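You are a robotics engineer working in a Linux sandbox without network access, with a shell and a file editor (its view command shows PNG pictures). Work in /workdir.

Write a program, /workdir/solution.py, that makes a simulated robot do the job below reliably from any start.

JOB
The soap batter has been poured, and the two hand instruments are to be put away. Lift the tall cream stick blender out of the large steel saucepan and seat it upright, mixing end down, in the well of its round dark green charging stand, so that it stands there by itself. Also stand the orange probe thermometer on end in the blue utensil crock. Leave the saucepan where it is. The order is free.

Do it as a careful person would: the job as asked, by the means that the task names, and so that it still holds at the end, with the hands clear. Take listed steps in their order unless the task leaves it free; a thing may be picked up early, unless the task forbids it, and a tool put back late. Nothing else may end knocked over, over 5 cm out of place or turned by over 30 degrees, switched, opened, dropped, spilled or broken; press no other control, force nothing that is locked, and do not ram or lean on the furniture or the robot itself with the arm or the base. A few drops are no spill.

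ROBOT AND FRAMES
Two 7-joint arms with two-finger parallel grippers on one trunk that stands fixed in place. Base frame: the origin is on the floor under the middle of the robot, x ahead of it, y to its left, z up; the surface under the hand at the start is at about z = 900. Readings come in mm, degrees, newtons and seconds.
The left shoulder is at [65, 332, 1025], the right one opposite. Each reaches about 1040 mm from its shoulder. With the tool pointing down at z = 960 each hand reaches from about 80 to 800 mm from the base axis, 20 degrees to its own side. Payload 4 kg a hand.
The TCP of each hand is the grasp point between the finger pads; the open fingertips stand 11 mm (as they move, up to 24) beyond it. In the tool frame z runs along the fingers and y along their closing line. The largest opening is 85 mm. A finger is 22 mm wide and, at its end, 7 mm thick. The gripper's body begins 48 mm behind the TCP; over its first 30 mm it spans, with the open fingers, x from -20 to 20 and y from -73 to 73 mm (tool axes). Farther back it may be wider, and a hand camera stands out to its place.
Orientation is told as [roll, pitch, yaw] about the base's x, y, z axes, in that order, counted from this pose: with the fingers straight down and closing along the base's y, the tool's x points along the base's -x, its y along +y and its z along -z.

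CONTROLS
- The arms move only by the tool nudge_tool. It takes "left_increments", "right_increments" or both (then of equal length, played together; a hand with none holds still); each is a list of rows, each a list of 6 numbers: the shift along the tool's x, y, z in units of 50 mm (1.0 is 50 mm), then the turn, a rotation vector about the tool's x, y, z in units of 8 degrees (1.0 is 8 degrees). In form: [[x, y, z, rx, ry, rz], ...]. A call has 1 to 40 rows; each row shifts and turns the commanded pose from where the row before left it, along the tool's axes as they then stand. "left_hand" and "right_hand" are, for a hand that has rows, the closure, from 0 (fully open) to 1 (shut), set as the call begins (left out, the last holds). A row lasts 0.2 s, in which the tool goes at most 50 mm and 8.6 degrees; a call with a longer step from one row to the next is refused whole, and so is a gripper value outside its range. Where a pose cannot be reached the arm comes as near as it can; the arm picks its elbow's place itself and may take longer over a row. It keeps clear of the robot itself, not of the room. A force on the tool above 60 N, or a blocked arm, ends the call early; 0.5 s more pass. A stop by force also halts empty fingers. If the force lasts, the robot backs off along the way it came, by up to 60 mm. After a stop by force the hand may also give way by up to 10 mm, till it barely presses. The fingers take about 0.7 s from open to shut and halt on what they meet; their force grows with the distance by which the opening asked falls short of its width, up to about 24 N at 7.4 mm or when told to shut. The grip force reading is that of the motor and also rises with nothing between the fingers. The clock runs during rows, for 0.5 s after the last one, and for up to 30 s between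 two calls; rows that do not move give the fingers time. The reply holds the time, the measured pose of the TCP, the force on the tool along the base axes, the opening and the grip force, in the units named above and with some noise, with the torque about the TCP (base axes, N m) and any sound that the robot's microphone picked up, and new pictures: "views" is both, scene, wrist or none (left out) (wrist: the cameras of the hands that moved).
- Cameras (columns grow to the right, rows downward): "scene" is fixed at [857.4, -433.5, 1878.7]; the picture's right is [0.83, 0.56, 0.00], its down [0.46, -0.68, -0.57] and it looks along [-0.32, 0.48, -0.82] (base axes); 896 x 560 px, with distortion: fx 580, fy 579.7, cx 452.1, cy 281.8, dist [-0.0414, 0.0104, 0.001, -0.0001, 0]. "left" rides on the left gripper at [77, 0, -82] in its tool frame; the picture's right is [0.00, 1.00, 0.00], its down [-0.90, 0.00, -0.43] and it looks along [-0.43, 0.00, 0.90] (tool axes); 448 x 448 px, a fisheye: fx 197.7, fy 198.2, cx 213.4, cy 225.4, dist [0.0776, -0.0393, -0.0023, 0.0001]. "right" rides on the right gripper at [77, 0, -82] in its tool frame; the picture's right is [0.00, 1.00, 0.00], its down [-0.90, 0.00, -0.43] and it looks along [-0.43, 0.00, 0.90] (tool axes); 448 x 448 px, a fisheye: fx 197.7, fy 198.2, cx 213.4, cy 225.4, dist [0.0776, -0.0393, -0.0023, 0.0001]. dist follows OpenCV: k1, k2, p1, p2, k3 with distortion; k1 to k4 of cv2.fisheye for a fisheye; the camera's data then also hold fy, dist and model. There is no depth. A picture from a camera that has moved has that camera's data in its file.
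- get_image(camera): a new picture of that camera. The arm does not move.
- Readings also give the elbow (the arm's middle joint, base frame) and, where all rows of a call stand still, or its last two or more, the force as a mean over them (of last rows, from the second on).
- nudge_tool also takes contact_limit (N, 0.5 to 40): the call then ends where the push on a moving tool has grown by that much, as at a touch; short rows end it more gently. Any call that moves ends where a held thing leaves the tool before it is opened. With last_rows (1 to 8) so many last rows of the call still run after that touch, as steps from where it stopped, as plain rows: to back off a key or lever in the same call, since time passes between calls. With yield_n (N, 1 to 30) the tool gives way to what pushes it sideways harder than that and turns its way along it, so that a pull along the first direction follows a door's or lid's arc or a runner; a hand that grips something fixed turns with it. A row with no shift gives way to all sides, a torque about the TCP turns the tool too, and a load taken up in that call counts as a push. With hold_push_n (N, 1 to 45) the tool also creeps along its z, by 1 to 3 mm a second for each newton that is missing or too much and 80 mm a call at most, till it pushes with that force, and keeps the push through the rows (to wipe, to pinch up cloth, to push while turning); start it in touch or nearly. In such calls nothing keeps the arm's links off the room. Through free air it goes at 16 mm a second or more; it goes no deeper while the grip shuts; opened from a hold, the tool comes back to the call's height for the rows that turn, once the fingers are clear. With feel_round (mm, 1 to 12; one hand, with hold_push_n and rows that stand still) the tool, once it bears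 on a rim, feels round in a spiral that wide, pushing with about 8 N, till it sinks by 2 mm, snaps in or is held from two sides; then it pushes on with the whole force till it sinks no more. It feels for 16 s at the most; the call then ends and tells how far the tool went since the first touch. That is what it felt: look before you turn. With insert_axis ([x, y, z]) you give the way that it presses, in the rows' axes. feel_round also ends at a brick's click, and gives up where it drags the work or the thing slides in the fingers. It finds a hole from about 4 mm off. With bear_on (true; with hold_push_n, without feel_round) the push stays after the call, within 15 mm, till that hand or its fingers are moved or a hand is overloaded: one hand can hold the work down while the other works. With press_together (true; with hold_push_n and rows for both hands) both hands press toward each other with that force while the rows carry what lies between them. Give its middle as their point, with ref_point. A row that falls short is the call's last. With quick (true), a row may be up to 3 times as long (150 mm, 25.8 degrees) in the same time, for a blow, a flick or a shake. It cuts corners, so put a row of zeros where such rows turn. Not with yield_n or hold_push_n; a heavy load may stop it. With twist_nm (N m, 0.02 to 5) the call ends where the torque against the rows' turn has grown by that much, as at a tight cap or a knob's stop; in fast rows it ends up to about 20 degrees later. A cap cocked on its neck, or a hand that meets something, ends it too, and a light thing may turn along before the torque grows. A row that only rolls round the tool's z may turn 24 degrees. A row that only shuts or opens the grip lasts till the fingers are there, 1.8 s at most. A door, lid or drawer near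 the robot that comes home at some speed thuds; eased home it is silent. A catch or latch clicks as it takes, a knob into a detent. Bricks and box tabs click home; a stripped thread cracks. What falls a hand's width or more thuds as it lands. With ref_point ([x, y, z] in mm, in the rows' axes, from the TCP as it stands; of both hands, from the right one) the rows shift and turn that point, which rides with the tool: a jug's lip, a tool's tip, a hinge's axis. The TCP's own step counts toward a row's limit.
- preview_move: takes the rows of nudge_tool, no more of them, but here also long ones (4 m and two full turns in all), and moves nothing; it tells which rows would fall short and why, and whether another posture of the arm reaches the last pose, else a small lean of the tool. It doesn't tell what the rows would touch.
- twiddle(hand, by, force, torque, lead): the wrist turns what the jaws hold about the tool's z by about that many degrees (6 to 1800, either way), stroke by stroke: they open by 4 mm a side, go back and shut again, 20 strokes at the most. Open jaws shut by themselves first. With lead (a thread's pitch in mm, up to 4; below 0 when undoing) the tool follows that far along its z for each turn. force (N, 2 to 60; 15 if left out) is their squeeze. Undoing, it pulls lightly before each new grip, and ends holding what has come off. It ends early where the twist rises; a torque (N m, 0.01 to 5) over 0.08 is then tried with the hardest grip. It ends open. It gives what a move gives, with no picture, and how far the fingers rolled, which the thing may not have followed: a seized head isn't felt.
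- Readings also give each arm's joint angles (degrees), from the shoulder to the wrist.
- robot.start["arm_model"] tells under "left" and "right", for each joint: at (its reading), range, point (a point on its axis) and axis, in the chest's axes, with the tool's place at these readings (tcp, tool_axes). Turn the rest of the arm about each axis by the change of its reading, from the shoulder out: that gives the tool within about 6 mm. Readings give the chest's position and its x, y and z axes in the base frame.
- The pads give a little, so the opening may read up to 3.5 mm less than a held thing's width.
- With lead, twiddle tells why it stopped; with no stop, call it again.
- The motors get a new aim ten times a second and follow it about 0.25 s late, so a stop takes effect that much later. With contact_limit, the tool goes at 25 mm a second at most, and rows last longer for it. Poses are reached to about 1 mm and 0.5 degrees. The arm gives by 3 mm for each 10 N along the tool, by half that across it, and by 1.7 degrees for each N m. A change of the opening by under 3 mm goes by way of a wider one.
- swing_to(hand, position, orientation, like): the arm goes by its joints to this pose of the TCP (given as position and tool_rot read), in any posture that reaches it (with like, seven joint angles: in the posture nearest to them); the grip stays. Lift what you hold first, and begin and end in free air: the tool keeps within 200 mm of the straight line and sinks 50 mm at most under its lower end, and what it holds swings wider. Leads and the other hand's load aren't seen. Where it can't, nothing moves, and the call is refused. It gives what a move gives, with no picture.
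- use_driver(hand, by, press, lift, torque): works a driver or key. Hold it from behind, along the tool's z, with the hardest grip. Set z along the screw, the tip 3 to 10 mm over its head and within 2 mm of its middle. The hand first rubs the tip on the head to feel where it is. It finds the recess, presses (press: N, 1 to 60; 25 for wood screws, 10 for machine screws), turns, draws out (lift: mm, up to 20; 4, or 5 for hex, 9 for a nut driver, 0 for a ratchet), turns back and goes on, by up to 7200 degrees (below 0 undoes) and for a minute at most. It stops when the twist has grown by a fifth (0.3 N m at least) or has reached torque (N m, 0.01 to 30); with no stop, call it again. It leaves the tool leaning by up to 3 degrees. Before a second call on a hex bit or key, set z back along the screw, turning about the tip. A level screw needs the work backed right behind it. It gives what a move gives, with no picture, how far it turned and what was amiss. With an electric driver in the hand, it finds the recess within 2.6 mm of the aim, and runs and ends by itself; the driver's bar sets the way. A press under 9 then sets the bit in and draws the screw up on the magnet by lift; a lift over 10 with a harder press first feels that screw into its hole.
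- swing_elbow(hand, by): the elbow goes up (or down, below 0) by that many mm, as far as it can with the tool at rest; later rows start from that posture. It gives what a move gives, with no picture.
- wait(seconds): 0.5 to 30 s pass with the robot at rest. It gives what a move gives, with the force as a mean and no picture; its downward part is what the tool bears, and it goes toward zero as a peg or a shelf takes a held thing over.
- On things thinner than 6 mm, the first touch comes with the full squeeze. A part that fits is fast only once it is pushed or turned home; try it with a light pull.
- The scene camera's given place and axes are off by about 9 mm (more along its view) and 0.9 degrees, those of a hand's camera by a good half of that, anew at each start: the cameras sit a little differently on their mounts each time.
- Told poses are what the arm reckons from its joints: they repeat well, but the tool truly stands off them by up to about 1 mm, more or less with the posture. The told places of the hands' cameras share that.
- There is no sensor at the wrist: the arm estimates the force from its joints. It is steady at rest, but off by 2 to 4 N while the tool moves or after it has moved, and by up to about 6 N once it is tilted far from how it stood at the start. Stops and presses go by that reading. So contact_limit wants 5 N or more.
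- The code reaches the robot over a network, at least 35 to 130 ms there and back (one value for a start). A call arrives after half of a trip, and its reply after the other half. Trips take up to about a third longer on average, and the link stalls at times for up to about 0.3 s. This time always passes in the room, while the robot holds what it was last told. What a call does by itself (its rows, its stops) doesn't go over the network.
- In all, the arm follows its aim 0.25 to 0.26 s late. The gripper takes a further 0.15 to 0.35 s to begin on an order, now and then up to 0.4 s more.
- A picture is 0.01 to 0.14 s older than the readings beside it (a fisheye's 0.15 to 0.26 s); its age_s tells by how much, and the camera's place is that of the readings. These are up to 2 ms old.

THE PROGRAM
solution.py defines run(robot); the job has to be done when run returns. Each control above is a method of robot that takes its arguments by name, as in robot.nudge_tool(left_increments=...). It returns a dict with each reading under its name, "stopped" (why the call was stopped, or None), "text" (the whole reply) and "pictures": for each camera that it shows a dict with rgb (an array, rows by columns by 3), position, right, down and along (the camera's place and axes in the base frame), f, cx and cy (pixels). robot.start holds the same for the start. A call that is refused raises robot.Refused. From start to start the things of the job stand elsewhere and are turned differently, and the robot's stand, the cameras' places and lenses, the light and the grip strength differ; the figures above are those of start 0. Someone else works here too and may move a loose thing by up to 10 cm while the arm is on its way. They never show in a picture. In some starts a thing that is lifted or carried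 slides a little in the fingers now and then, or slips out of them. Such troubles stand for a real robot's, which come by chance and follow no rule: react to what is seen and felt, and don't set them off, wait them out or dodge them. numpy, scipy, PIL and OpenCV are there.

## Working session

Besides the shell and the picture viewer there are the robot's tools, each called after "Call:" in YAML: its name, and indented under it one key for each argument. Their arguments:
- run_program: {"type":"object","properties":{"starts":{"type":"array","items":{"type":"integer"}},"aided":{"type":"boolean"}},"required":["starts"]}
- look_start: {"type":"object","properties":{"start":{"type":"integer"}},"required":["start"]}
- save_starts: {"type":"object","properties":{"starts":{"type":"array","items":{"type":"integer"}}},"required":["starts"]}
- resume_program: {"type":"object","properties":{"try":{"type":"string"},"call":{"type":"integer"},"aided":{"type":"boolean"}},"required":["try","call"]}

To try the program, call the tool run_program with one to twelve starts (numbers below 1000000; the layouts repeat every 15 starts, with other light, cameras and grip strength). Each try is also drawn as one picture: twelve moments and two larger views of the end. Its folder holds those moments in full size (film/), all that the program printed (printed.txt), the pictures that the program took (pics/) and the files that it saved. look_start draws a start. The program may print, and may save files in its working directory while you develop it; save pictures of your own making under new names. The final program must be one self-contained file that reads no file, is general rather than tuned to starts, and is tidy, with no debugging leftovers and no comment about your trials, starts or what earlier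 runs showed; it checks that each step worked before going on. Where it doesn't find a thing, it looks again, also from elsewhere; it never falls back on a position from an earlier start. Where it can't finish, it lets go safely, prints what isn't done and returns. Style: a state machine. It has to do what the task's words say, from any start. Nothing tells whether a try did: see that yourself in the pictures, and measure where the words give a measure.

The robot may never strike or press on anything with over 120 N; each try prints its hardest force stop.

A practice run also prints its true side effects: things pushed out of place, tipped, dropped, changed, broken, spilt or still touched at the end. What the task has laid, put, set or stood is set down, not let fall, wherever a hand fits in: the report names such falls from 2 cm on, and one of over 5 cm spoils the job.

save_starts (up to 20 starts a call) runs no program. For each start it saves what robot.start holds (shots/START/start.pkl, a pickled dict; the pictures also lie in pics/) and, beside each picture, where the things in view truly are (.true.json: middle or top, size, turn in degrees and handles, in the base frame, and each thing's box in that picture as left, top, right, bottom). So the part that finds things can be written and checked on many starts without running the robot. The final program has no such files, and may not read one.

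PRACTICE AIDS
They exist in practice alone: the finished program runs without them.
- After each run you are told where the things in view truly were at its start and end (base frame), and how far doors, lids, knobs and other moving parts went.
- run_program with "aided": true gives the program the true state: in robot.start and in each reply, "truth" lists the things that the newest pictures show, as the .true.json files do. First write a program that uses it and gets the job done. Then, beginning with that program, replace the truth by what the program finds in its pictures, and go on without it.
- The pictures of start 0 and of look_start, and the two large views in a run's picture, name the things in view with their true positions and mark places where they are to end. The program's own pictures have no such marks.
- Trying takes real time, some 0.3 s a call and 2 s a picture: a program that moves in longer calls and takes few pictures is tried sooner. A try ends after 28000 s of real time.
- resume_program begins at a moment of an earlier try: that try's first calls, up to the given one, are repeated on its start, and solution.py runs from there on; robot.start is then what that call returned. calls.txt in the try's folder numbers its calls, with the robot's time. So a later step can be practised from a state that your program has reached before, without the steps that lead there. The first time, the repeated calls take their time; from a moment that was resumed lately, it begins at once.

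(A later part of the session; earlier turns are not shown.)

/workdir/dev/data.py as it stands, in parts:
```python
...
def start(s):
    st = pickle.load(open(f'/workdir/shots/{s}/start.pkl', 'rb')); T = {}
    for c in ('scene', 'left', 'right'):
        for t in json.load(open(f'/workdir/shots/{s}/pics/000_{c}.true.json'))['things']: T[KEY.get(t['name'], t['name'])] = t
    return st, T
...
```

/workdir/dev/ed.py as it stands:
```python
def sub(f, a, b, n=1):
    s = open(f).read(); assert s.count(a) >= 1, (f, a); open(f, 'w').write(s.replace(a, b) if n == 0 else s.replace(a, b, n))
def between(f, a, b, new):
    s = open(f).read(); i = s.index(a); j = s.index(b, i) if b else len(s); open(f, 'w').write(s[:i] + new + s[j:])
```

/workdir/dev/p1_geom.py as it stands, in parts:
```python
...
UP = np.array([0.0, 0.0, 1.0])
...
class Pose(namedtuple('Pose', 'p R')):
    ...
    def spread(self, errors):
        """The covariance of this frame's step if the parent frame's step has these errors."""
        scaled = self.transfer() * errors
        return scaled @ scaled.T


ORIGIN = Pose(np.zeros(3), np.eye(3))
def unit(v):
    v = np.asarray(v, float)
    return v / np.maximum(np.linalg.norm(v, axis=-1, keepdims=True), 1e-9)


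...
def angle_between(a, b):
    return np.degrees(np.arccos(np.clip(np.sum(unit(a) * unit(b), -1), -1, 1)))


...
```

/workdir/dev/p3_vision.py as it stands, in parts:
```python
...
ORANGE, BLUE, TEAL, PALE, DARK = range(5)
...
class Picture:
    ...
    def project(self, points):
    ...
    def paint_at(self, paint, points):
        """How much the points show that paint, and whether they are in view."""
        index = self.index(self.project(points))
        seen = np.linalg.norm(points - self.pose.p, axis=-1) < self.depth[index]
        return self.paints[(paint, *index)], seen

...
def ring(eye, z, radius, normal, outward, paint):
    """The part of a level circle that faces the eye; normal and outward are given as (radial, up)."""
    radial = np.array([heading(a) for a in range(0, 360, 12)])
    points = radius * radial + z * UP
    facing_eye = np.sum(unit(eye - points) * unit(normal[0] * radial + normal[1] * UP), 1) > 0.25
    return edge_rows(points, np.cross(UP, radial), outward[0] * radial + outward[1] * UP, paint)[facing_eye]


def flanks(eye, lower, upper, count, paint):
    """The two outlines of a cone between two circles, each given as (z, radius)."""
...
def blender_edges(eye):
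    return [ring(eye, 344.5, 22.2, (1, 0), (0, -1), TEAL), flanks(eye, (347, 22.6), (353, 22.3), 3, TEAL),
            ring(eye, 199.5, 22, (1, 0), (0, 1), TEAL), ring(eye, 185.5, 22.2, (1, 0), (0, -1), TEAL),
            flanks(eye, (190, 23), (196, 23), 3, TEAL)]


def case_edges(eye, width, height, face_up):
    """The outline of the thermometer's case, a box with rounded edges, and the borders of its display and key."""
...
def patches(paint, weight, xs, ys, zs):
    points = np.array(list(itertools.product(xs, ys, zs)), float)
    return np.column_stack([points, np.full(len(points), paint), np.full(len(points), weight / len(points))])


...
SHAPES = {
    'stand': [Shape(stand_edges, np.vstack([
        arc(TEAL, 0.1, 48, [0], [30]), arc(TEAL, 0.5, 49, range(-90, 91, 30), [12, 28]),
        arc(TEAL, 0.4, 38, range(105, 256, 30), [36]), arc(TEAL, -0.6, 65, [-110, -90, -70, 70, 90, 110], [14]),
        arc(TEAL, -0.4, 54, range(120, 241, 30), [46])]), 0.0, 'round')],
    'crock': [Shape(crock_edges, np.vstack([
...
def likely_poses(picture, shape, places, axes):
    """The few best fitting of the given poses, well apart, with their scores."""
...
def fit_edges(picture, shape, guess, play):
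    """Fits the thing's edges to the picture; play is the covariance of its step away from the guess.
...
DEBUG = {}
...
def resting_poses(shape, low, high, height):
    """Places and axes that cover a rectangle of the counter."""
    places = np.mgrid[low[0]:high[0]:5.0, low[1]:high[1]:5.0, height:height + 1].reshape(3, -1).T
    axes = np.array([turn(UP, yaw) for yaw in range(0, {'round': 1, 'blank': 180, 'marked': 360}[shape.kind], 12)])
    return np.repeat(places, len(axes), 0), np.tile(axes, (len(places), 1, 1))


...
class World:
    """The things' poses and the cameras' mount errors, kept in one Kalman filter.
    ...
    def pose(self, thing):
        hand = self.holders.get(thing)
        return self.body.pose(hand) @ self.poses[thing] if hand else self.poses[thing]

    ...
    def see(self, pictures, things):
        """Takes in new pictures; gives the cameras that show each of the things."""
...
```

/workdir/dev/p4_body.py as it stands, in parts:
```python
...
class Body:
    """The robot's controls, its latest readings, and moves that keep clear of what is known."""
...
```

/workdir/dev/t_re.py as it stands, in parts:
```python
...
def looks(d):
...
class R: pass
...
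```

```bash
cd /workdir/runs; ls 013_start9; cut -c1-220 013_start9/trace.txt; echo; cut -c1-220 013_start11/trace.txt
```

```text
calls.txt
film
film.png
log.pkl
pics
printed.txt
solution.py
trace.txt
0 take_stock None
      look 1 stE[-2 -3  0] crE[-2  2  0] blE[ 1 -1 -1] thE[-1 -5  0] | RESTART st0 scene q0.80 chi0 st:s 0.80/0 st:r 0.69/2 RESTART cr0 right q0.80 chi2 cr:r 0.80/1 cr:l 0.69/2 cr:s 0.64/4 RESTART bl0 scene q0.79 chi4 bl
1 reach_thermometer None
20 grip_thermometer ('right', (20, -1, 0))
      look 21 stE[-3  1  0] crE[-2  2  0] blE[ 1  0 -3] thE[-1  0 -1] | st:r 0.87/6 st:s 0.74/0 cr:s 0.60/1 bl:s 0.80/0 th:r 1.08/0 th:s 0.57/0
      look 26 stE[-3  2  0] crE[-2  2  0] blE[ 1  0 -3] thE[-1  0 -1] | st:r 0.95/1 st:s 0.69/0 cr:s 0.64/0 bl:s 0.76/0 th:r 1.04/1 th:s 0.71/0
      look 30 stE[-2  2  1] crE[-2  2  0] blE[ 1  0 -3] thE[ 0  0 -1] | st:s 0.73/0 cr:s 0.61/0 bl:s 0.79/0 th:r 0.92/1 th:s 0.81/2
34 lift_thermometer ('right', (20, -1, 0))
38 recover ('right', (20, -1, 0))
43 take_stock ('right', (20, -1, 0))
      look 44 stE[-1  0  0] crE[0 1 0] blE[ 2  0 -1] thE[ 0 -1 -1] | st:r 0.83/1 st:s 0.72/0 st:l 0.52/3 cr:l 0.74/1 cr:s 0.62/1 bl:s 0.79/0 bl:l 0.40/3 RESTART th0 right q0.85 chi3 th:r 0.85/0 th:s 0.51/1
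44 reach_thermometer ('right', (20, -1, 0))
55 grip_thermometer ('right', (10, -1, 0))
      look 56 stE[-1  1  1] crE[0 1 0] blE[ 2  0 -1] thE[ 0 -1 -1] | st:r 0.86/2 st:s 0.76/0 cr:s 0.52/1 bl:s 0.75/0 th:r 1.06/1 th:s 0.65/1
      look 62 stE[-1  1  1] crE[0 1 0] blE[ 2  0 -1] thE[ 1 -1 -1] | st:r 0.89/3 st:s 0.74/0 cr:s 0.52/1 bl:s 0.78/0 th:r 1.02/0 th:s 0.72/1
      look 66 stE[-1  1  1] crE[0 1 0] blE[ 2  0 -1] thE[ 1 -1 -1] | st:s 0.72/0 cr:s 0.55/1 bl:s 0.79/0 th:r 1.02/0 th:s 0.79/2
70 lift_thermometer ('right', (10, -1, 0))
      look 75 stE[0 1 1] crE[0 1 0] blE[ 2  0 -1] thE[-1  0  1] | st:r 0.85/0 th:r 0.66/1
75 carry_thermometer ('right', (10, -1, 0))
89 stand_thermometer ('right', (60, -4.5))
      look 90 stE[0 1 0] crE[0 1 0] blE[1 1 0] thE[ 0  0 -1] | st:l 0.45/4 st:s 0.40/0 cr:l 0.65/1 cr:s 0.48/1 bl:s 0.78/0 bl:r 0.68/1 bl:l 0.40/0 th:s 0.82/3 th:r 0.73/2
      look 96 stE[0 1 0] crE[0 1 0] blE[1 1 0] thE[-1  0 -2] | st:l 0.48/3 cr:l 0.63/0 bl:r 0.62/1 bl:l 0.40/0 th:r 0.73/0 th:l 0.69/3
      look 102 stE[0 1 0] crE[0 1 0] blE[0 2 0] thE[ 0 -1 -1] | st:l 0.34/6 cr:l 0.66/0 bl:r 0.53/1 bl:l 0.42/0 th:l 0.82/1 th:r 0.63/2
      tip True [-0.5  0.  -0.1]
106 release ('right', (60, -4.5))
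111 take_stock ('right', (60, -4.5))
      look 112 stE[-1  1  0] crE[0 1 0] blE[0 2 0] thE[ 258 -419 -108] | st:s 0.76/0 st:l 0.34/2 cr:r 0.68/1 cr:l 0.65/0 cr:s 0.33/1 bl:s 0.75/0 bl:r 0.49/1 bl:l 0.42/0 RESTART th1 left q0.49 chi0 th:l 0.49/1
112 reach_blender ('right', '')
136 grip_blender ('left', '')
      look 137 stE[-1  1  0] crE[0 1 0] blE[0 2 0] | st:s 0.70/1 cr:s 0.53/1 bl:s 0.72/0 bl:l 0.49/3
      look 141 stE[-1  1  1] crE[0 0 0] blE[0 1 0] | st:l 0.30/4 bl:l 0.48/3
      look 144 stE[-1  1  1] crE[0 0 0] blE[0 1 0] | st:l 0.48/1 bl:l 0.63/6
148 lift_blender ('left', '')
      look 153 stE[-1  1  1] crE[0 1 0] blE[-1  1  0] | st:r 0.84/1 st:s 0.68/0 cr:r 0.79/5 cr:s 0.61/1 bl:s 0.58/0 bl:l 0.50/1 bl:r 0.32/2
153 carry_blender ('left', '')
159 recover ('left', '')
160 take_stock ('left', '')
      look 161 stE[-1  1  1] crE[-1  1  1] blE[-2  2  0] | st:r 0.82/0 st:s 0.65/0 cr:r 0.76/1 cr:s 0.61/1 RESTART bl0 scene q0.82 chi1 bl:s 0.82/1 bl:r 0.25/2
161 reach_blender ('left', '')
176 grip_blender ('left', '')
      look 177 stE[-1  1  1] crE[-1  1  1] blE[-1  1  0] | st:s 0.65/0 st:l 0.33/1 cr:s 0.57/1 bl:s 0.80/1 bl:l 0.71/0
      look 182 stE[-1  1  1] crE[-1  1  1] blE[-1  1  0] | bl:l 0.55/1
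      look 186 stE[-1  1  1] crE[-1  1  1] blE[ 0  0 -1] | bl:l 0.37/5
190 lift_blender ('left', '')
      look 194 stE[-1  1  1] crE[-1  1  1] blE[-1  3  0] | st:r 0.84/1 st:s 0.68/0 cr:r 0.82/1 cr:s 0.64/1 bl:s 0.64/0 bl:l 0.56/12 bl:r 0.42/8
194 carry_blender ('left', '')
200 seat_blender ('left', '')
      look 201 stE[0 1 1] crE[-1  1  1] blE[1 2 0] | st:r 0.84/0 st:s 0.67/0 cr:r 0.79/1 cr:s 0.56/1 bl:s 0.65/3 bl:r 0.50/6
      off [ 4.7 -2.6 72.5] 1.4910402131047031
      look 206 stE[0 1 0] crE[-1  1  1] blE[0 2 1] | st:s 0.66/1 st:r 0.64/1 cr:r 0.82/1 cr:s 0.51/2 bl:s 0.64/2 bl:r 0.56/2
      off [-0.8 -0.1  0.1] 0.13830354752727755
      look 212 stE[0 1 0] crE[-1  1  1] blE[0 2 0] | st:r 0.61/1 st:s 0.43/0 cr:r 0.82/1 cr:s 0.51/2 bl:s 0.63/0 bl:r 0.59/0
      seat True [ 0.2  1.6 -0.1]
212 release ('left', '')
218 take_stock ('left', '')
      look 219 stE[0 1 0] crE[-1  1  1] blE[0 1 1] | st:r 0.60/1 st:s 0.45/0 st:l 0.30/4 cr:r 0.79/1 cr:s 0.51/1 bl:s 0.82/0 bl:r 0.77/0 bl:l 0.65/1

0 take_stock None
      look 1 stE[1 0 0] crE[3 0 0] thE[2 3 0] | RESTART st0 right q0.88 chi0 st:r 0.88/2 st:s 0.35/4 RESTART cr0 left q0.85 chi4 cr:l 0.85/0 cr:r 0.82/3 cr:s 0.60/2 RESTART th0 right q0.69 chi2 th:r 0.69/1 th:l 0.47/3
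1 look_around None
12 take_stock None
      look 13 stE[0 0 0] crE[1 0 0] thE[1 3 0] | st:r 0.83/1 st:l 0.72/1 st:s 0.38/2 cr:l 0.85/2 cr:r 0.82/2 cr:s 0.54/0 th:r 0.74/1
13 look_around None
20 take_stock None
      look 21 stE[ 0 -2  0] crE[ 1 -1  0] thE[ 1  0 -1] | st:r 0.88/2 st:l 0.56/1 st:s 0.44/2 cr:l 0.85/1 cr:r 0.81/2 cr:s 0.54/0 th:r 1.11/2
21 look_around None
26 take_stock None
      look 27 stE[ 1 -2  0] crE[ 1 -1  0] thE[ 1  0 -1] | st:r 0.85/0 st:l 0.62/0 st:s 0.44/2 cr:l 0.92/2 cr:r 0.86/1 cr:s 0.49/0 th:r 1.10/2
27 look_around None
33 take_stock None
      look 34 stE[-1 -1  0] crE[0 0 0] thE[ 1  0 -1] | st:r 0.83/3 st:l 0.62/0 st:s 0.44/2 cr:l 0.92/2 cr:r 0.79/2 cr:s 0.52/1 th:r 0.73/2
34 reach_thermometer None
34 recover None
37 take_stock None
      look 38 stE[-1 -1  0] crE[0 0 0] thE[ 1  1 -1] | st:r 0.82/1 st:l 0.56/0 st:s 0.44/2 cr:l 0.91/1 cr:r 0.76/1 cr:s 0.49/0 th:r 0.89/2
38 look_around None
42 take_stock None
      look 44 stE[ 0 -1  0] crE[0 0 0] thE[ 1  1 -1] | st:r 0.83/1 st:l 0.52/4 st:s 0.42/2 cr:r 0.79/1 cr:l 0.68/1 cr:s 0.57/0 th:r 0.89/2
44 look_around None
49 take_stock None
      look 50 stE[ 0 -1  0] crE[0 0 1] thE[1 1 0] | st:r 0.92/1 st:l 0.54/2 st:s 0.44/1 cr:r 0.88/1 cr:l 0.67/1 cr:s 0.54/0 th:r 1.08/2
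50 look_around None
53 take_stock None
      look 54 stE[ 0 -1  0] crE[0 0 1] thE[1 1 0] | st:r 0.93/1 st:l 0.65/2 st:s 0.42/2 cr:r 0.88/1 cr:l 0.84/2 cr:s 0.58/1 th:r 1.06/2
54 look_around None
58 take_stock None
      look 59 stE[ 0 -1  0] crE[0 0 0] thE[1 1 0] | st:r 0.79/3 st:l 0.64/2 st:s 0.42/2 cr:l 0.87/2 cr:r 0.82/1 cr:s 0.53/0 th:r 0.64/0
59 reach_thermometer None
59 recover None
62 take_stock None
      look 63 stE[ 0 -1  0] crE[0 0 0] thE[0 1 0] | st:r 0.80/2 st:l 0.63/1 st:s 0.44/2 cr:l 0.84/2 cr:r 0.82/1 cr:s 0.55/0 th:r 0.65/0
63 look_around None
69 take_stock None
      look 70 stE[ 0 -1  0] crE[0 0 0] thE[0 1 0] | st:r 0.80/2 st:l 0.50/0 st:s 0.42/2 cr:r 0.82/1 cr:l 0.78/0 cr:s 0.55/0 th:r 0.66/0
70 look_around None
76 take_stock None
      look 77 stE[ 0 -1  0] crE[0 0 0] thE[1 1 0] | st:r 0.88/2 st:l 0.53/0 st:s 0.42/2 cr:r 0.83/1 cr:l 0.78/0 cr:s 0.56/0 th:r 1.07/1
77 look_around None
83 take_stock None
      look 84 stE[ 0 -1  0] crE[0 0 0] thE[1 1 0] | st:r 0.86/1 st:l 0.65/3 st:s 0.40/2 cr:r 0.85/1 cr:l 0.84/2 cr:s 0.51/0 th:r 1.07/1
84 look_around None
87 take_stock None
      look 88 stE[ 0 -1  0] crE[0 0 0] blE[ 0  1 -1] thE[1 0 0] | st:r 0.88/1 st:l 0.60/2 st:s 0.42/2 cr:r 0.82/1 cr:l 0.81/2 cr:s 0.55/0 RESTART bl0 right q0.83 chi0 bl:r 0.83/0 th:r 1.08/5
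88 reach_thermometer None
104 grip_thermometer ('right', (0, -1, 0))
      look 105 stE[ 0 -1  0] crE[0 0 0] blE[ 1  1 -1] thE[1 0 0] | st:s 0.38/3 cr:s 0.57/0 th:r 1.12/1
      look 110 stE[ 0 -1  0] crE[0 0 0] blE[ 1  1 -1] thE[1 0 0] | st:s 0.40/2 cr:s 0.57/0 th:r 1.06/0
      look 113 stE[ 0 -1  0] crE[0 0 0] blE[0 0 0] thE[1 0 0] | st:s 0.38/2 cr:s 0.51/0 bl:s 0.26/1 th:r 1.03/0
117 lift_thermometer ('right', (0, -1, 0))
      look 122 stE[ 0 -1  0] crE[0 0 0] blE[0 0 0] thE[ 0 -1  1] | th:r 0.83/0
122 carry_thermometer ('right', (0, -1, 0))
136 stand_thermometer ('right', (20, -4.5))
      look 137 stE[ 0 -1  0] crE[1 0 0] blE[0 1 1] thE[1 1 0] | st:l 0.50/9 st:s 0.38/3 cr:l 0.78/11 cr:s 0.51/0 bl:l 0.81/5 bl:r 0.77/1 bl:s 0.26/1 th:r 0.80/3 th:s 0.75/12 th:l 0.63/5
      look 142 stE[ 1 -1  0] crE[1 0 0] blE[1 1 1] thE[1 0 1] | st:l 0.52/4 cr:l 0.78/7 bl:l 0.77/2 bl:r 0.76/2 th:r 0.76/0 th:l 0.69/10
      look 148 stE[ 1 -1  0] crE[1 0 0] blE[1 1 1] thE[0 0 0] | st:l 0.64/2 cr:l 0.78/5 bl:r 0.77/1 bl:l 0.76/2 th:l 0.77/1 th:r 0.51/11
      tip True [-0.5 -0.7  0.3]
153 release ('right', (20, -4.5))
157 take_stock ('right', (20, -4.5))
      look 158 stE[ 1 -1  0] crE[1 0 0] blE[1 1 1] thE[ 211 -353 -108] | st:l 0.53/2 st:s 0.26/3 cr:l 0.79/3 cr:r 0.64/2 cr:s 0.49/0 bl:l 0.78/1 bl:r 0.75/3 RESTART th1 left q0.58 chi3 th:l 0.58/1
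158 reach_blender ('right', '')
183 grip_blender ('left', '')
      look 184 stE[ 1 -1  0] crE[1 0 0] blE[1 2 1] | st:l 0.42/1 st:s 0.30/2 cr:s 0.50/0 cr:l 0.32/0 bl:l 0.72/1
      look 188 stE[ 1 -1  0] crE[1 0 0] blE[1 1 1] | cr:l 0.39/0 bl:l 0.56/2
      look 191 stE[ 1 -1  0] crE[1 0 0] blE[1 1 1] | bl:l 0.57/1
195 lift_blender ('left', '')
      look 200 stE[ 1 -1  0] crE[1 0 0] blE[ 0 -1  0] | st:r 0.86/1 st:s 0.29/2 cr:r 0.82/1 bl:s 0.62/1 bl:l 0.56/2 bl:r 0.50/2
200 carry_blender ('left', '')
209 seat_blender ('left', '')
      look 210 stE[ 1 -1  0] crE[1 0 0] blE[ 0  0 -1] | st:r 0.86/1 st:s 0.34/2 cr:r 0.90/0 cr:s 0.55/1 bl:r 0.56/2
      off [ 0.4  0.2 70. ] 0.06244693635376961
      look 216 stE[ 1 -1  0] crE[1 0 0] blE[ 1  0 -1] | st:r 0.81/1 st:s 0.25/3 cr:r 0.61/0 cr:s 0.57/1 bl:r 0.66/2 bl:s 0.40/5
      off [0.5 0.7 0.4] 0.2525808488733548
      look 222 stE[ 1 -1  0] crE[1 0 0] blE[ 0  0 -1] | st:r 0.62/1 cr:s 0.57/0 cr:r 0.51/1 bl:r 0.59/0
      seat True [ 0.   0.7 -0.8]
222 release ('left', '')
228 take_stock ('left', '')
      look 230 stE[ 1 -1  0] crE[1 0 0] blE[1 1 0] | st:r 0.62/1 st:l 0.47/5 cr:s 0.56/0 cr:r 0.48/1 cr:l 0.30/4 bl:r 0.70/0 bl:l 0.67/4
```

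View /workdir/runs/013_start9/film.png

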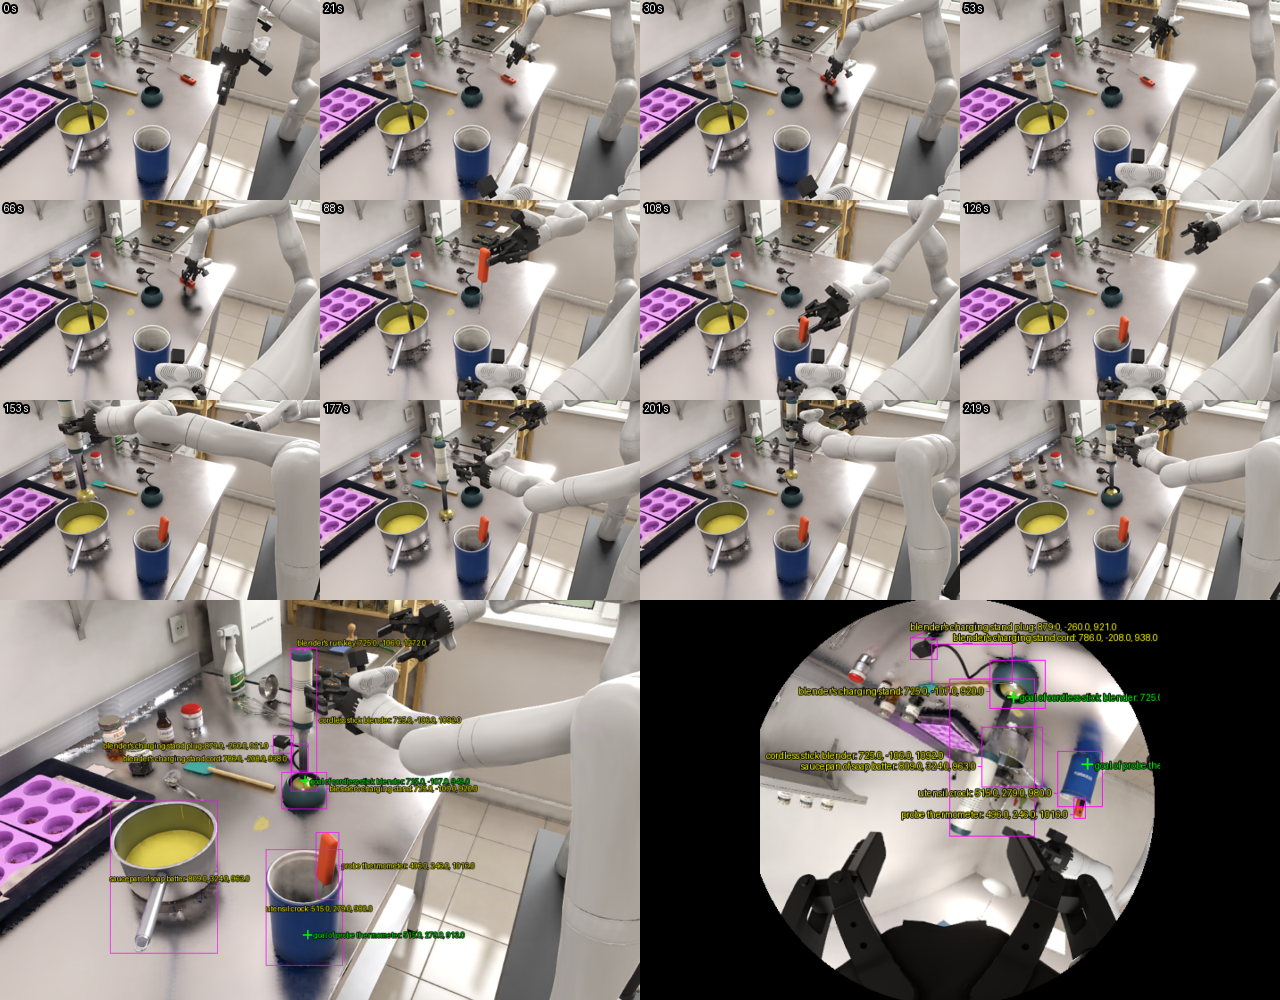

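```bash
cd /workdir/runs/013_start11; ls pics | head -30; cd /workdir/dev; cat mont.py t_re.py t_at.py
```

```text
000_left.json
000_left.png
000_right.json
000_right.png
000_scene.json
000_scene.png
002_scene.json
002_scene.png
003_left.json
003_left.png
004_right.json
004_right.png
010_scene.json
010_scene.png
011_left.json
011_left.png
012_right.json
012_right.png
017_scene.json
017_scene.png
018_left.json
018_left.png
019_right.json
019_right.png
023_scene.json
023_scene.png
024_left.json
024_left.png
025_right.json
025_right.png
import sys, glob
from PIL import Image, ImageDraw
out, cols, size = sys.argv[1], int(sys.argv[2]), int(sys.argv[3])
fs = sys.argv[4:]
rows = (len(fs) + cols - 1) // cols
I0 = Image.open(fs[0]); h = int(size * I0.height / I0.width)
im = Image.new('RGB', (cols * size, rows * h))
for i, f in enumerate(fs):
    I = Image.open(f).convert('RGB'); s = min(size / I.width, h / I.height)
    I = I.resize((int(I.width * s), int(I.height * s)), Image.LANCZOS)
    ImageDraw.Draw(I).text((2, 2), f[-38:], fill=(255, 255, 0))
    im.paste(I, ((i % cols) * size, (i // cols) * h))
im.save(out)
"""Replays the looks of runs through World. Usage: t_re.py [-v] run..."""
import re, sys, glob, pickle, time, data
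from PIL import Image
A = sys.argv[1:]; V = '-v' in A; A = [a for a in A if a != '-v']
exec(''.join(open(f).read() for f in ('p1_geom.py', 'p2_kin.py', 'p3_vision.py', 'p4_body.py')))
np.set_printoptions(precision=1, suppress=True, linewidth=200)
MID = dict(stand=[0, 0, 20], crock=[0, 0, 80], blender=[0, 0, 180.5], thermometer=[59, 0, 0])
def looks(d):
    d = '/workdir/runs/' + d
    files = {c: sorted(glob.glob(f'{d}/pics/*_{c}.png'))[1:] for c in CAMERAS}
    before = open(d + '/trace.txt').read().split('      look ')
    for e, b in zip(pickle.load(open(d + '/log.pkl', 'rb')), before):
        e['before'] = b
        e['files'] = {c: files[c].pop(0) for c in e['pics']}
        for c in e['pics']: e['pics'][c]['rgb'] = np.array(Image.open(e['files'][c]).convert('RGB'))
        yield e
class R: pass
def replay(d):
    r = R(); r.start = data.start(0)[0]; body = Body(r); w = World(body); T = {}; done = False; t0 = time.time(); bad = []; n = 0
    for i, e in enumerate(looks(d)):
        for t in ('thermometer', 'blender'):
            if 'lift_' + t in e['before'] and not e['holders'].get(t) and t in w.poses: w.hand_over(t, None, (1,) * 6); w.forget(t)
        for t, h in e['holders'].items():
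            if h != w.holders.get(t) and t in w.poses:
                if h: w.hand_over(t, h, (1, 5, 1, 1, 1, 4) if t == 'thermometer' else (3, 3, .5, .4, .4, 0))
                else:
                    w.hand_over(t, None, (3, 3, 3, 1, 1, 0))
                    if t == 'thermometer' or w.pose(t).p[2] > 920: w.forget(t)
        body.now = e['now']; T.update(e['truth'])
        done = 'thermometer' in T and T['thermometer']['centre'][2] > 990 and not w.holders.get('thermometer')
        shown = w.see(e['pics'], [t for t in SHAPES if t != 'thermometer' or not done]); log = ' '.join(DEBUG.pop('log', [])).replace('RESTART', 'R!')
        if V: log += ' ' + str(DEBUG.pop('lead', '')) + str([(s.camera[0], [x is s.shape for x in SHAPES['thermometer']].index(True), round(float(s.quality), 2)) for s in DEBUG['found']['thermometer']])
        errs = {t: w.pose(t).at(MID[t]) - e['truth'][t]['centre'] for t in SHAPES if t in w.poses and t in e['truth']}
        lost = [t for t in e['truth'] if t in SHAPES and t not in w.poses and not (t == 'thermometer' and done)]
        flag = lost or any(np.linalg.norm(v) > (12 if i == 0 else 7) for v in errs.values()) or any(h and not shown.get(t) for t, h in w.holders.items()); n += 1
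        if V or flag: print(d, i, round(e['now']['time']), '+'.join(c[0] for c in e['pics']), *['%s%s' % (t[:2], v.round().astype(int)) for t, v in errs.items() if V or np.linalg.norm(v) > 4], lost or '', '|', re.sub(r'(st|cr|bl):. \S+ ?', '', log).replace('np.float32', '').replace('np.float64', '')[:330] if V else log[:150])
    print(d, 'looks', n, 'cpu/look %.1f' % ((time.time() - t0) / n), flush=True)
if __name__ == '__main__':
    for d in A: replay(d)
"""job_at(run dir, index of look): a Job in the logged state, with a kinematic robot."""
import sys
A = sys.argv[1:]; sys.argv = sys.argv[:1]
exec(open('t_sim.py').read())
def job_at(d, i, task, done=()):
    e = pickle.load(open('/workdir/runs/%s/log.pkl' % d, 'rb'))[i]; st = dict(data.start(0)[0]); st.update(e['now'])
    sim = Sim(st); job = sim.job = Job(sim); w = job.world
    w.poses = {k: Pose(*v) for k, v in e['poses'].items()}; w.holders = e['holders']; job.task = task; job.done = set(done)
    first = pickle.load(open('/workdir/runs/%s/log.pkl' % d, 'rb'))
    job.pan = next(x['poses']['blender'][0] for x in first if 'blender' in x['poses'])
    for t, h in w.holders.items():
        if h: job.body.loads[h] = balls_at(w.poses[t], BALLS[t])
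    return job
```

```bash
cd /workdir/runs/013_start11/pics; python3 /workdir/dev/mont.py /tmp/m.png 3 448 003_left.png 011_left.png 012_right.png 019_right.png 024_left.png 031_right.png; ls | sed -n 31,40p
```

```text
029_scene.json
029_scene.png
030_left.json
030_left.png
031_right.json
031_right.png
034_scene.json
034_scene.png
035_left.json
035_left.png
```

View /workdir/runs/013_start11/pics/002_scene.png

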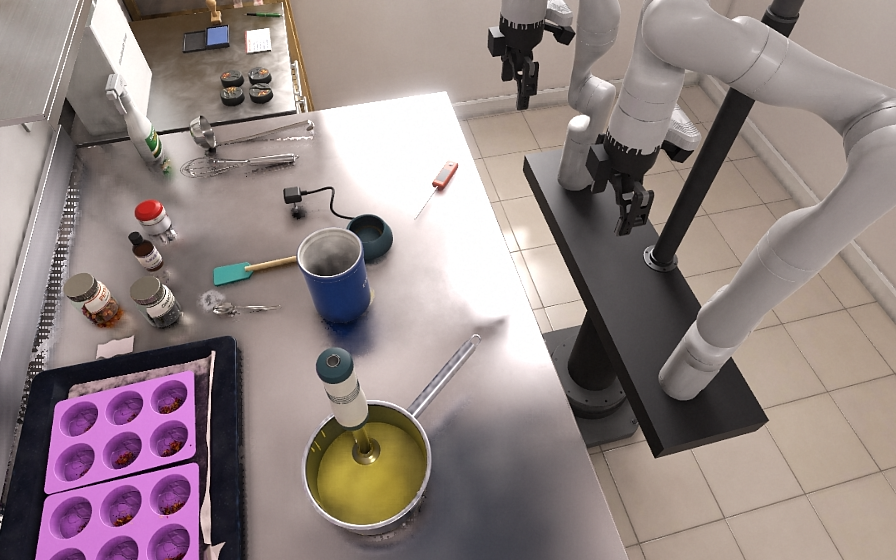

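View /tmp/m.png

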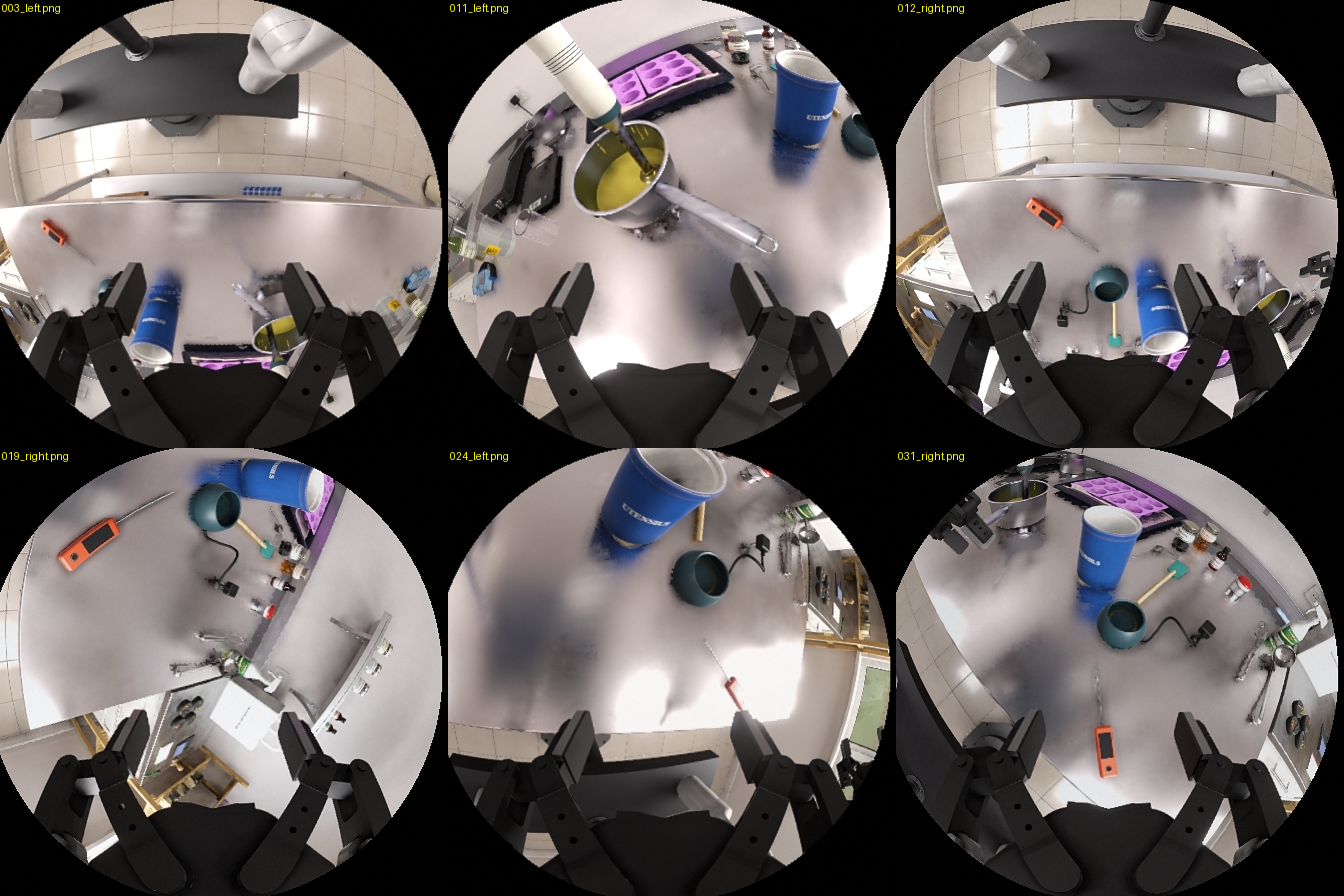

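```bash
cd /workdir/dev; cat > /tmp/q.py <<'EOF'
import sys; sys.argv=['x']
exec(open('t_re.py').read())
e = next(looks('013_start11'))
r = R(); r.start = data.start(0)[0]; body = Body(r); body.now = e['now']; w = World(body)
w.see(e['pics'], ['stand','crock'])
pic = w.pictures['scene']; sh = SHAPES['blender'][0]
f = likely_poses(pic, sh, *resting_poses(sh, (250,-750),(1050,750), 905))
print([(p.p, s) for p, s in f], e['truth']['blender']['centre'])
for g, s in f:
    fit = fit_edges(pic, sh, g, ORIGIN.spread([10,10,6,1,1,1]))
    print(fit and (fit.pose.p, fit.met))
    if fit:
        for a in zip(DEBUG['edges'][:, 2], DEBUG['plain'].round(1), DEBUG['misses'].round(1)): print(a, end=' ')
        z = g.R[:,2]; y = unit(np.cross(z, pic.pose.p-g.p)); T = np.stack([np.cross(y,z),y,z],-1)
        pts = g.p + sh.patches[:, :3] @ T.T
        print(); print(np.column_stack([sh.patches*[1,1,1,1,100], pic.paint_at(sh.patches[:,3].astype(int), pts)[0]*100]).round(0))
        im = cv2.resize(e['pics']['scene']['rgb'], None, fx=5, fy=5, interpolation=cv2.INTER_CUBIC)
        for p, pl in zip(DEBUG['pixels'], DEBUG['plain']): cv2.circle(im, tuple(((p+.5)*5).astype(int).tolist()), 2, (255,0,0) if pl<.3 else (0,255,0), -1)
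        for p in pic.project(pts): cv2.circle(im, tuple(((p+.5)*5).astype(int).tolist()), 2, (0,0,255), -1)
        Image.fromarray(im[1650:2400, 1450:2050]).save('/tmp/m.png'); break
EOF
python3 - < /tmp/q.py 2>&1 | sed 's/np.float[0-9]*//g'
```

```text
[(array([755., 370., 905.]), (0.75)), (array([885., 195., 905.]), (0.747861937880516)), (array([675., 190., 905.]), (0.6160001897811889))] [753.0, 386.0, 1085.0]
(array([756.7, 374.7, 906. ]), (0.3684210526315789))
((344.5), (1.0), (0.3)) ((344.5), (1.0), (0.1)) ((344.5), (1.0), (0.1)) ((344.5), (1.0), (0.1)) ((344.5), (1.0), (-0.1)) ((344.5), (1.0), (-0.1)) ((344.5), (1.0), (-0.1)) ((344.5), (1.0), (-0.0)) ((344.5), (1.0), (-0.1)) ((344.5), (1.0), (-0.1)) ((347.0), (0.3), (0.4)) ((350.0), (0.0), (-1.9)) ((353.0), (0.0), (-1.9)) ((347.0), (1.0), (0.0)) ((350.0), (1.0), (0.2)) ((353.0), (1.0), (0.5)) ((199.5), (0.0), (-1.9)) ((199.5), (0.0), (-2.4)) ((199.5), (0.0), (-2.4)) ((199.5), (0.0), (-2.4)) ((199.5), (0.0), (-2.4)) ((199.5), (0.0), (-2.4)) ((199.5), (0.0), (-2.4)) ((199.5), (0.0), (-2.4)) ((185.5), (0.0), (-2.4)) ((185.5), (0.0), (-1.9)) ((185.5), (0.0), (-1.9)) ((185.5), (0.0), (-1.9)) ((185.5), (0.0), (-1.9)) ((185.5), (0.0), (-1.9)) ((185.5), (0.0), (-1.9)) ((185.5), (0.0), (-2.4)) ((190.0), (0.0), (-1.9)) ((193.0), (0.0), (-2.4)) ((196.0), (0.0), (-2.4)) ((190.0), (0.0), (-1.9)) ((193.0), (0.0), (-1.9)) ((196.0), (0.0), (-2.4)) 
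[[ 21.   0. 352.   2.  13. 100.]
 [ 16. -13. 352.   2.  13. 100.]
 [ 16.  13. 352.   2.  13. 100.]
 [ 18. -15. 193.   2.   8.   0.]
 [ 23.   0. 193.   2.   8.   0.]
 [ 18.  15. 193.   2.   8.   0.]
 [ 19. -11. 212.   3.   3. 100.]
 [ 19. -11. 235.   3.   3. 100.]
 [ 19. -11. 260.   3.   3. 100.]
 [ 19. -11. 310.   3.   3. 100.]
 [ 19. -11. 330.   3.   3. 100.]
 [ 19.  11. 212.   3.   3. 100.]
 [ 19.  11. 235.   3.   3. 100.]
 [ 19.  11. 260.   3.   3. 100.]
 [ 19.  11. 310.   3.   3. 100.]
 [ 19.  11. 330.   3.   3. 100.]
 [ 19. -11. 212.   2. -10.   0.]
 [ 19. -11. 332.   2. -10.   0.]
 [ 22.   0. 212.   2. -10.   0.]
 [ 22.   0. 332.   2. -10.   0.]
 [ 19.  11. 212.   2. -10.   0.]
 [ 19.  11. 332.   2. -10.   0.]
 [  0. -33. 193.   2. -10.   0.]
 [  0. -33. 352.   2. -10.   0.]
 [  0.  33. 193.   2. -10.   0.]
 [  0.  33. 352.   2. -10.   0.]]
```

View /tmp/m.png

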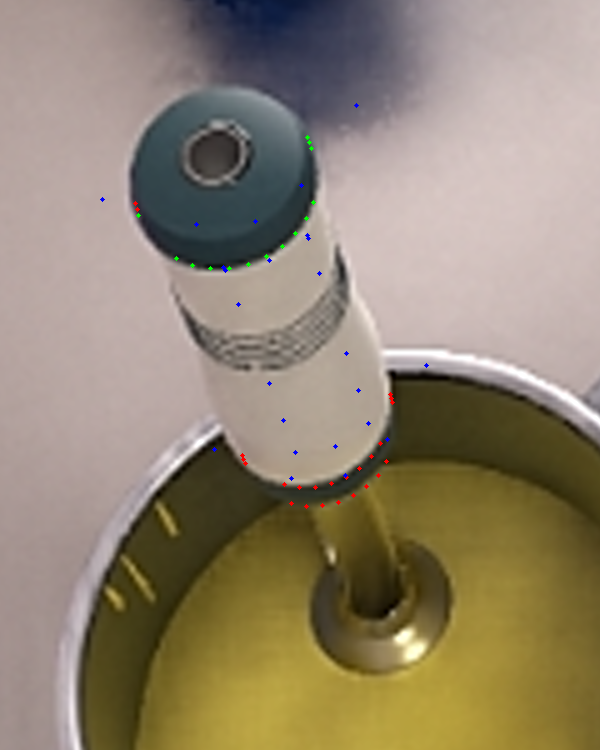

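```bash
cd /workdir/dev; cat > /tmp/q.py <<'EOF'
from ed import *
between('p3_vision.py', "def blender_edges(eye):", "def case_edges(", '''def blender_edges(eye):
    """The borders of the cap and of the collar, which may take on the batter's colour."""
    crown = [ring(eye, 358.5, 21, (-1, 0), (1, 1), TEAL)] if unit(eye - 360 * UP)[2] > 0.5 else []
    return crown + [ring(eye, 344.5, 22.2, (1, 0), (0, -1), TEAL), flanks(eye, (347, 22.6), (353, 22.3), 3, TEAL),
                    ring(eye, 199.5, 22, (1, 0), (0, 1), DARK), ring(eye, 185.5, 22.2, (1, 0), (0, -1), TEAL)[::2],
                    flanks(eye, (190, 23), (196, 23), 3, TEAL)]


''')
import sys; sys.argv=['x']
exec(open('t_re.py').read())
for s in range(0, 35):
    st, T = data.start(s)
    r = R(); r.start = st; body = Body(r); w = World(body)
    w.see(st['pictures'], ['stand','crock'])
    pic = w.pictures['scene']; sh = SHAPES['blender'][0]; out = []
    for g, sc in likely_poses(pic, sh, *resting_poses(sh, (250,-750),(1050,750), 905)):
        fit = fit_edges(pic, sh, g, ORIGIN.spread([10,10,6,1,1,1]))
        if not fit: continue
        err = np.linalg.norm(fit.pose.p[:2] - T['blender']['centre'][:2])
        if err < 30:
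            E = DEBUG['edges']; mm = DEBUG['misses'] / np.linalg.norm(DEBUG['pull'], axis=1)
            out.insert(0, 'TRUE %.2f*%.2f el%.0f ' % (sc, fit.met, 90 - angle_between(pic.pose.p - g.p - 360*UP, UP)) + ' '.join('%.1f' % np.median(mm[(E[:,2]==z) & (DEBUG['plain']>.3)]) if ((E[:,2]==z)&(DEBUG['plain']>.3)).any() else '-' for z in (358.5, 344.5, 199.5, 185.5)))
        else: out.append('f%.2f' % (sc * fit.met))
    print(s, *out)
EOF
python3 - < /tmp/q.py 2>&1
```

```text
0 TRUE 0.94*0.89 el37 -0.1 -0.1 0.0 0.0 f0.11 f0.06
1 TRUE 0.74*0.86 el26 - -0.2 -0.2 0.0 TRUE 1.00*0.86 el27 - -0.1 -0.2 -0.1 f0.19
2 TRUE 0.74*0.83 el28 - -0.1 -0.1 0.6 f0.83 f0.11
3 TRUE 0.61*0.31 el23 - 0.2 0.5 1.0 TRUE 0.75*0.90 el23 - -0.1 -0.0 0.4 TRUE 1.00*0.90 el24 - -0.0 0.0 0.2
4 TRUE 0.73*0.43 el28 - -0.4 -0.2 0.8 TRUE 1.00*0.90 el28 - 0.2 0.1 -0.0 f0.23
5 TRUE 0.75*0.86 el20 - -0.2 -0.2 0.0 TRUE 0.95*0.88 el20 - -0.0 -0.1 -0.2 f0.12
6 TRUE 0.99*0.86 el24 - 0.2 0.2 -0.2 f0.24 f0.12
7 TRUE 0.93*0.90 el19 - -0.0 0.1 0.1 f0.25 f0.12
8 TRUE 0.74*0.90 el27 - -0.1 -0.1 0.0 TRUE 0.96*0.90 el28 - -0.0 -0.1 -0.1 f0.09
9 TRUE 0.97*0.86 el26 - 0.0 -0.1 -0.0 f0.09 f0.18
10 TRUE 0.70*0.83 el23 - 0.2 0.1 -0.2 TRUE 1.00*0.83 el23 - 0.2 0.0 -0.1 f0.09
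11 TRUE 0.75*0.72 el59 -0.0 -0.0 0.0 - f0.13 f0.16
12 TRUE 1.00*0.86 el21 - -0.0 -0.1 -0.3 f0.24 f0.14
13 f0.82 f0.14 f0.19
14 TRUE 0.75*0.83 el26 - -0.1 -0.2 0.2 TRUE 0.98*0.86 el26 - -0.1 -0.1 0.1 f0.14
15 f0.83 f0.55 f0.08
16 TRUE 0.65*0.15 el31 - 0.9 0.4 - TRUE 1.00*0.81 el31 -0.8 -0.2 0.1 0.3 f0.14
17 TRUE 0.69*0.81 el21 - 0.1 0.2 0.0 TRUE 0.89*0.79 el20 - -0.1 0.1 0.3 f0.16
18 TRUE 0.56*0.06 el41 1.7 0.2 1.0 - TRUE 0.98*0.85 el41 -0.3 -0.2 0.2 0.1 f0.03
19 TRUE 0.81*0.90 el26 - -0.0 -0.2 -0.0 TRUE 1.00*0.90 el26 - 0.0 -0.2 -0.1 f0.47
20 TRUE 0.75*0.86 el29 - -0.3 -0.3 0.2 TRUE 1.00*0.86 el29 - -0.2 -0.2 0.0 f0.14
21 TRUE 0.87*0.88 el19 - -0.2 -0.1 0.4 f0.26 f0.12
22 TRUE 0.70*0.12 el23 - 0.2 - - TRUE 0.96*0.83 el24 - -0.1 -0.0 0.1 f0.30
23 TRUE 0.87*0.77 el44 0.1 0.2 -0.0 -0.2 f0.12 f0.07
24 TRUE 0.75*0.90 el21 - -0.3 -0.3 0.2 TRUE 1.00*0.90 el22 - -0.2 -0.2 -0.0 f0.05
25 TRUE 0.63*0.90 el27 - 0.0 -0.1 -0.2 TRUE 1.00*0.90 el28 - 0.1 -0.1 -0.4 f0.13
26 TRUE 1.00*0.86 el29 - 0.0 0.0 -0.0 f0.13 f0.12
27 TRUE 1.00*0.87 el38 -0.4 -0.2 0.2 0.3 f0.12 f0.18
28 TRUE 0.75*0.88 el27 - -0.2 -0.1 0.2 TRUE 0.97*0.88 el28 - -0.1 -0.1 0.0 f0.06
29 f0.14 f0.81 f0.11
30 TRUE 0.75*0.88 el27 - -0.1 -0.2 -0.2 TRUE 1.00*0.88 el27 - 0.0 -0.1 -0.5 f0.14
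31 f0.11 f0.58 f0.57
32 TRUE 0.68*0.88 el24 - 0.0 0.1 -0.2 TRUE 0.95*0.88 el25 - 0.1 0.2 -0.4 f0.24
33 TRUE 0.65*0.88 el20 - -0.1 -0.1 0.3 TRUE 0.96*0.86 el20 - -0.0 -0.0 0.1 f0.27
34 TRUE 0.99*0.84 el21 - -0.1 -0.1 -0.1 f0.37 f0.09
```

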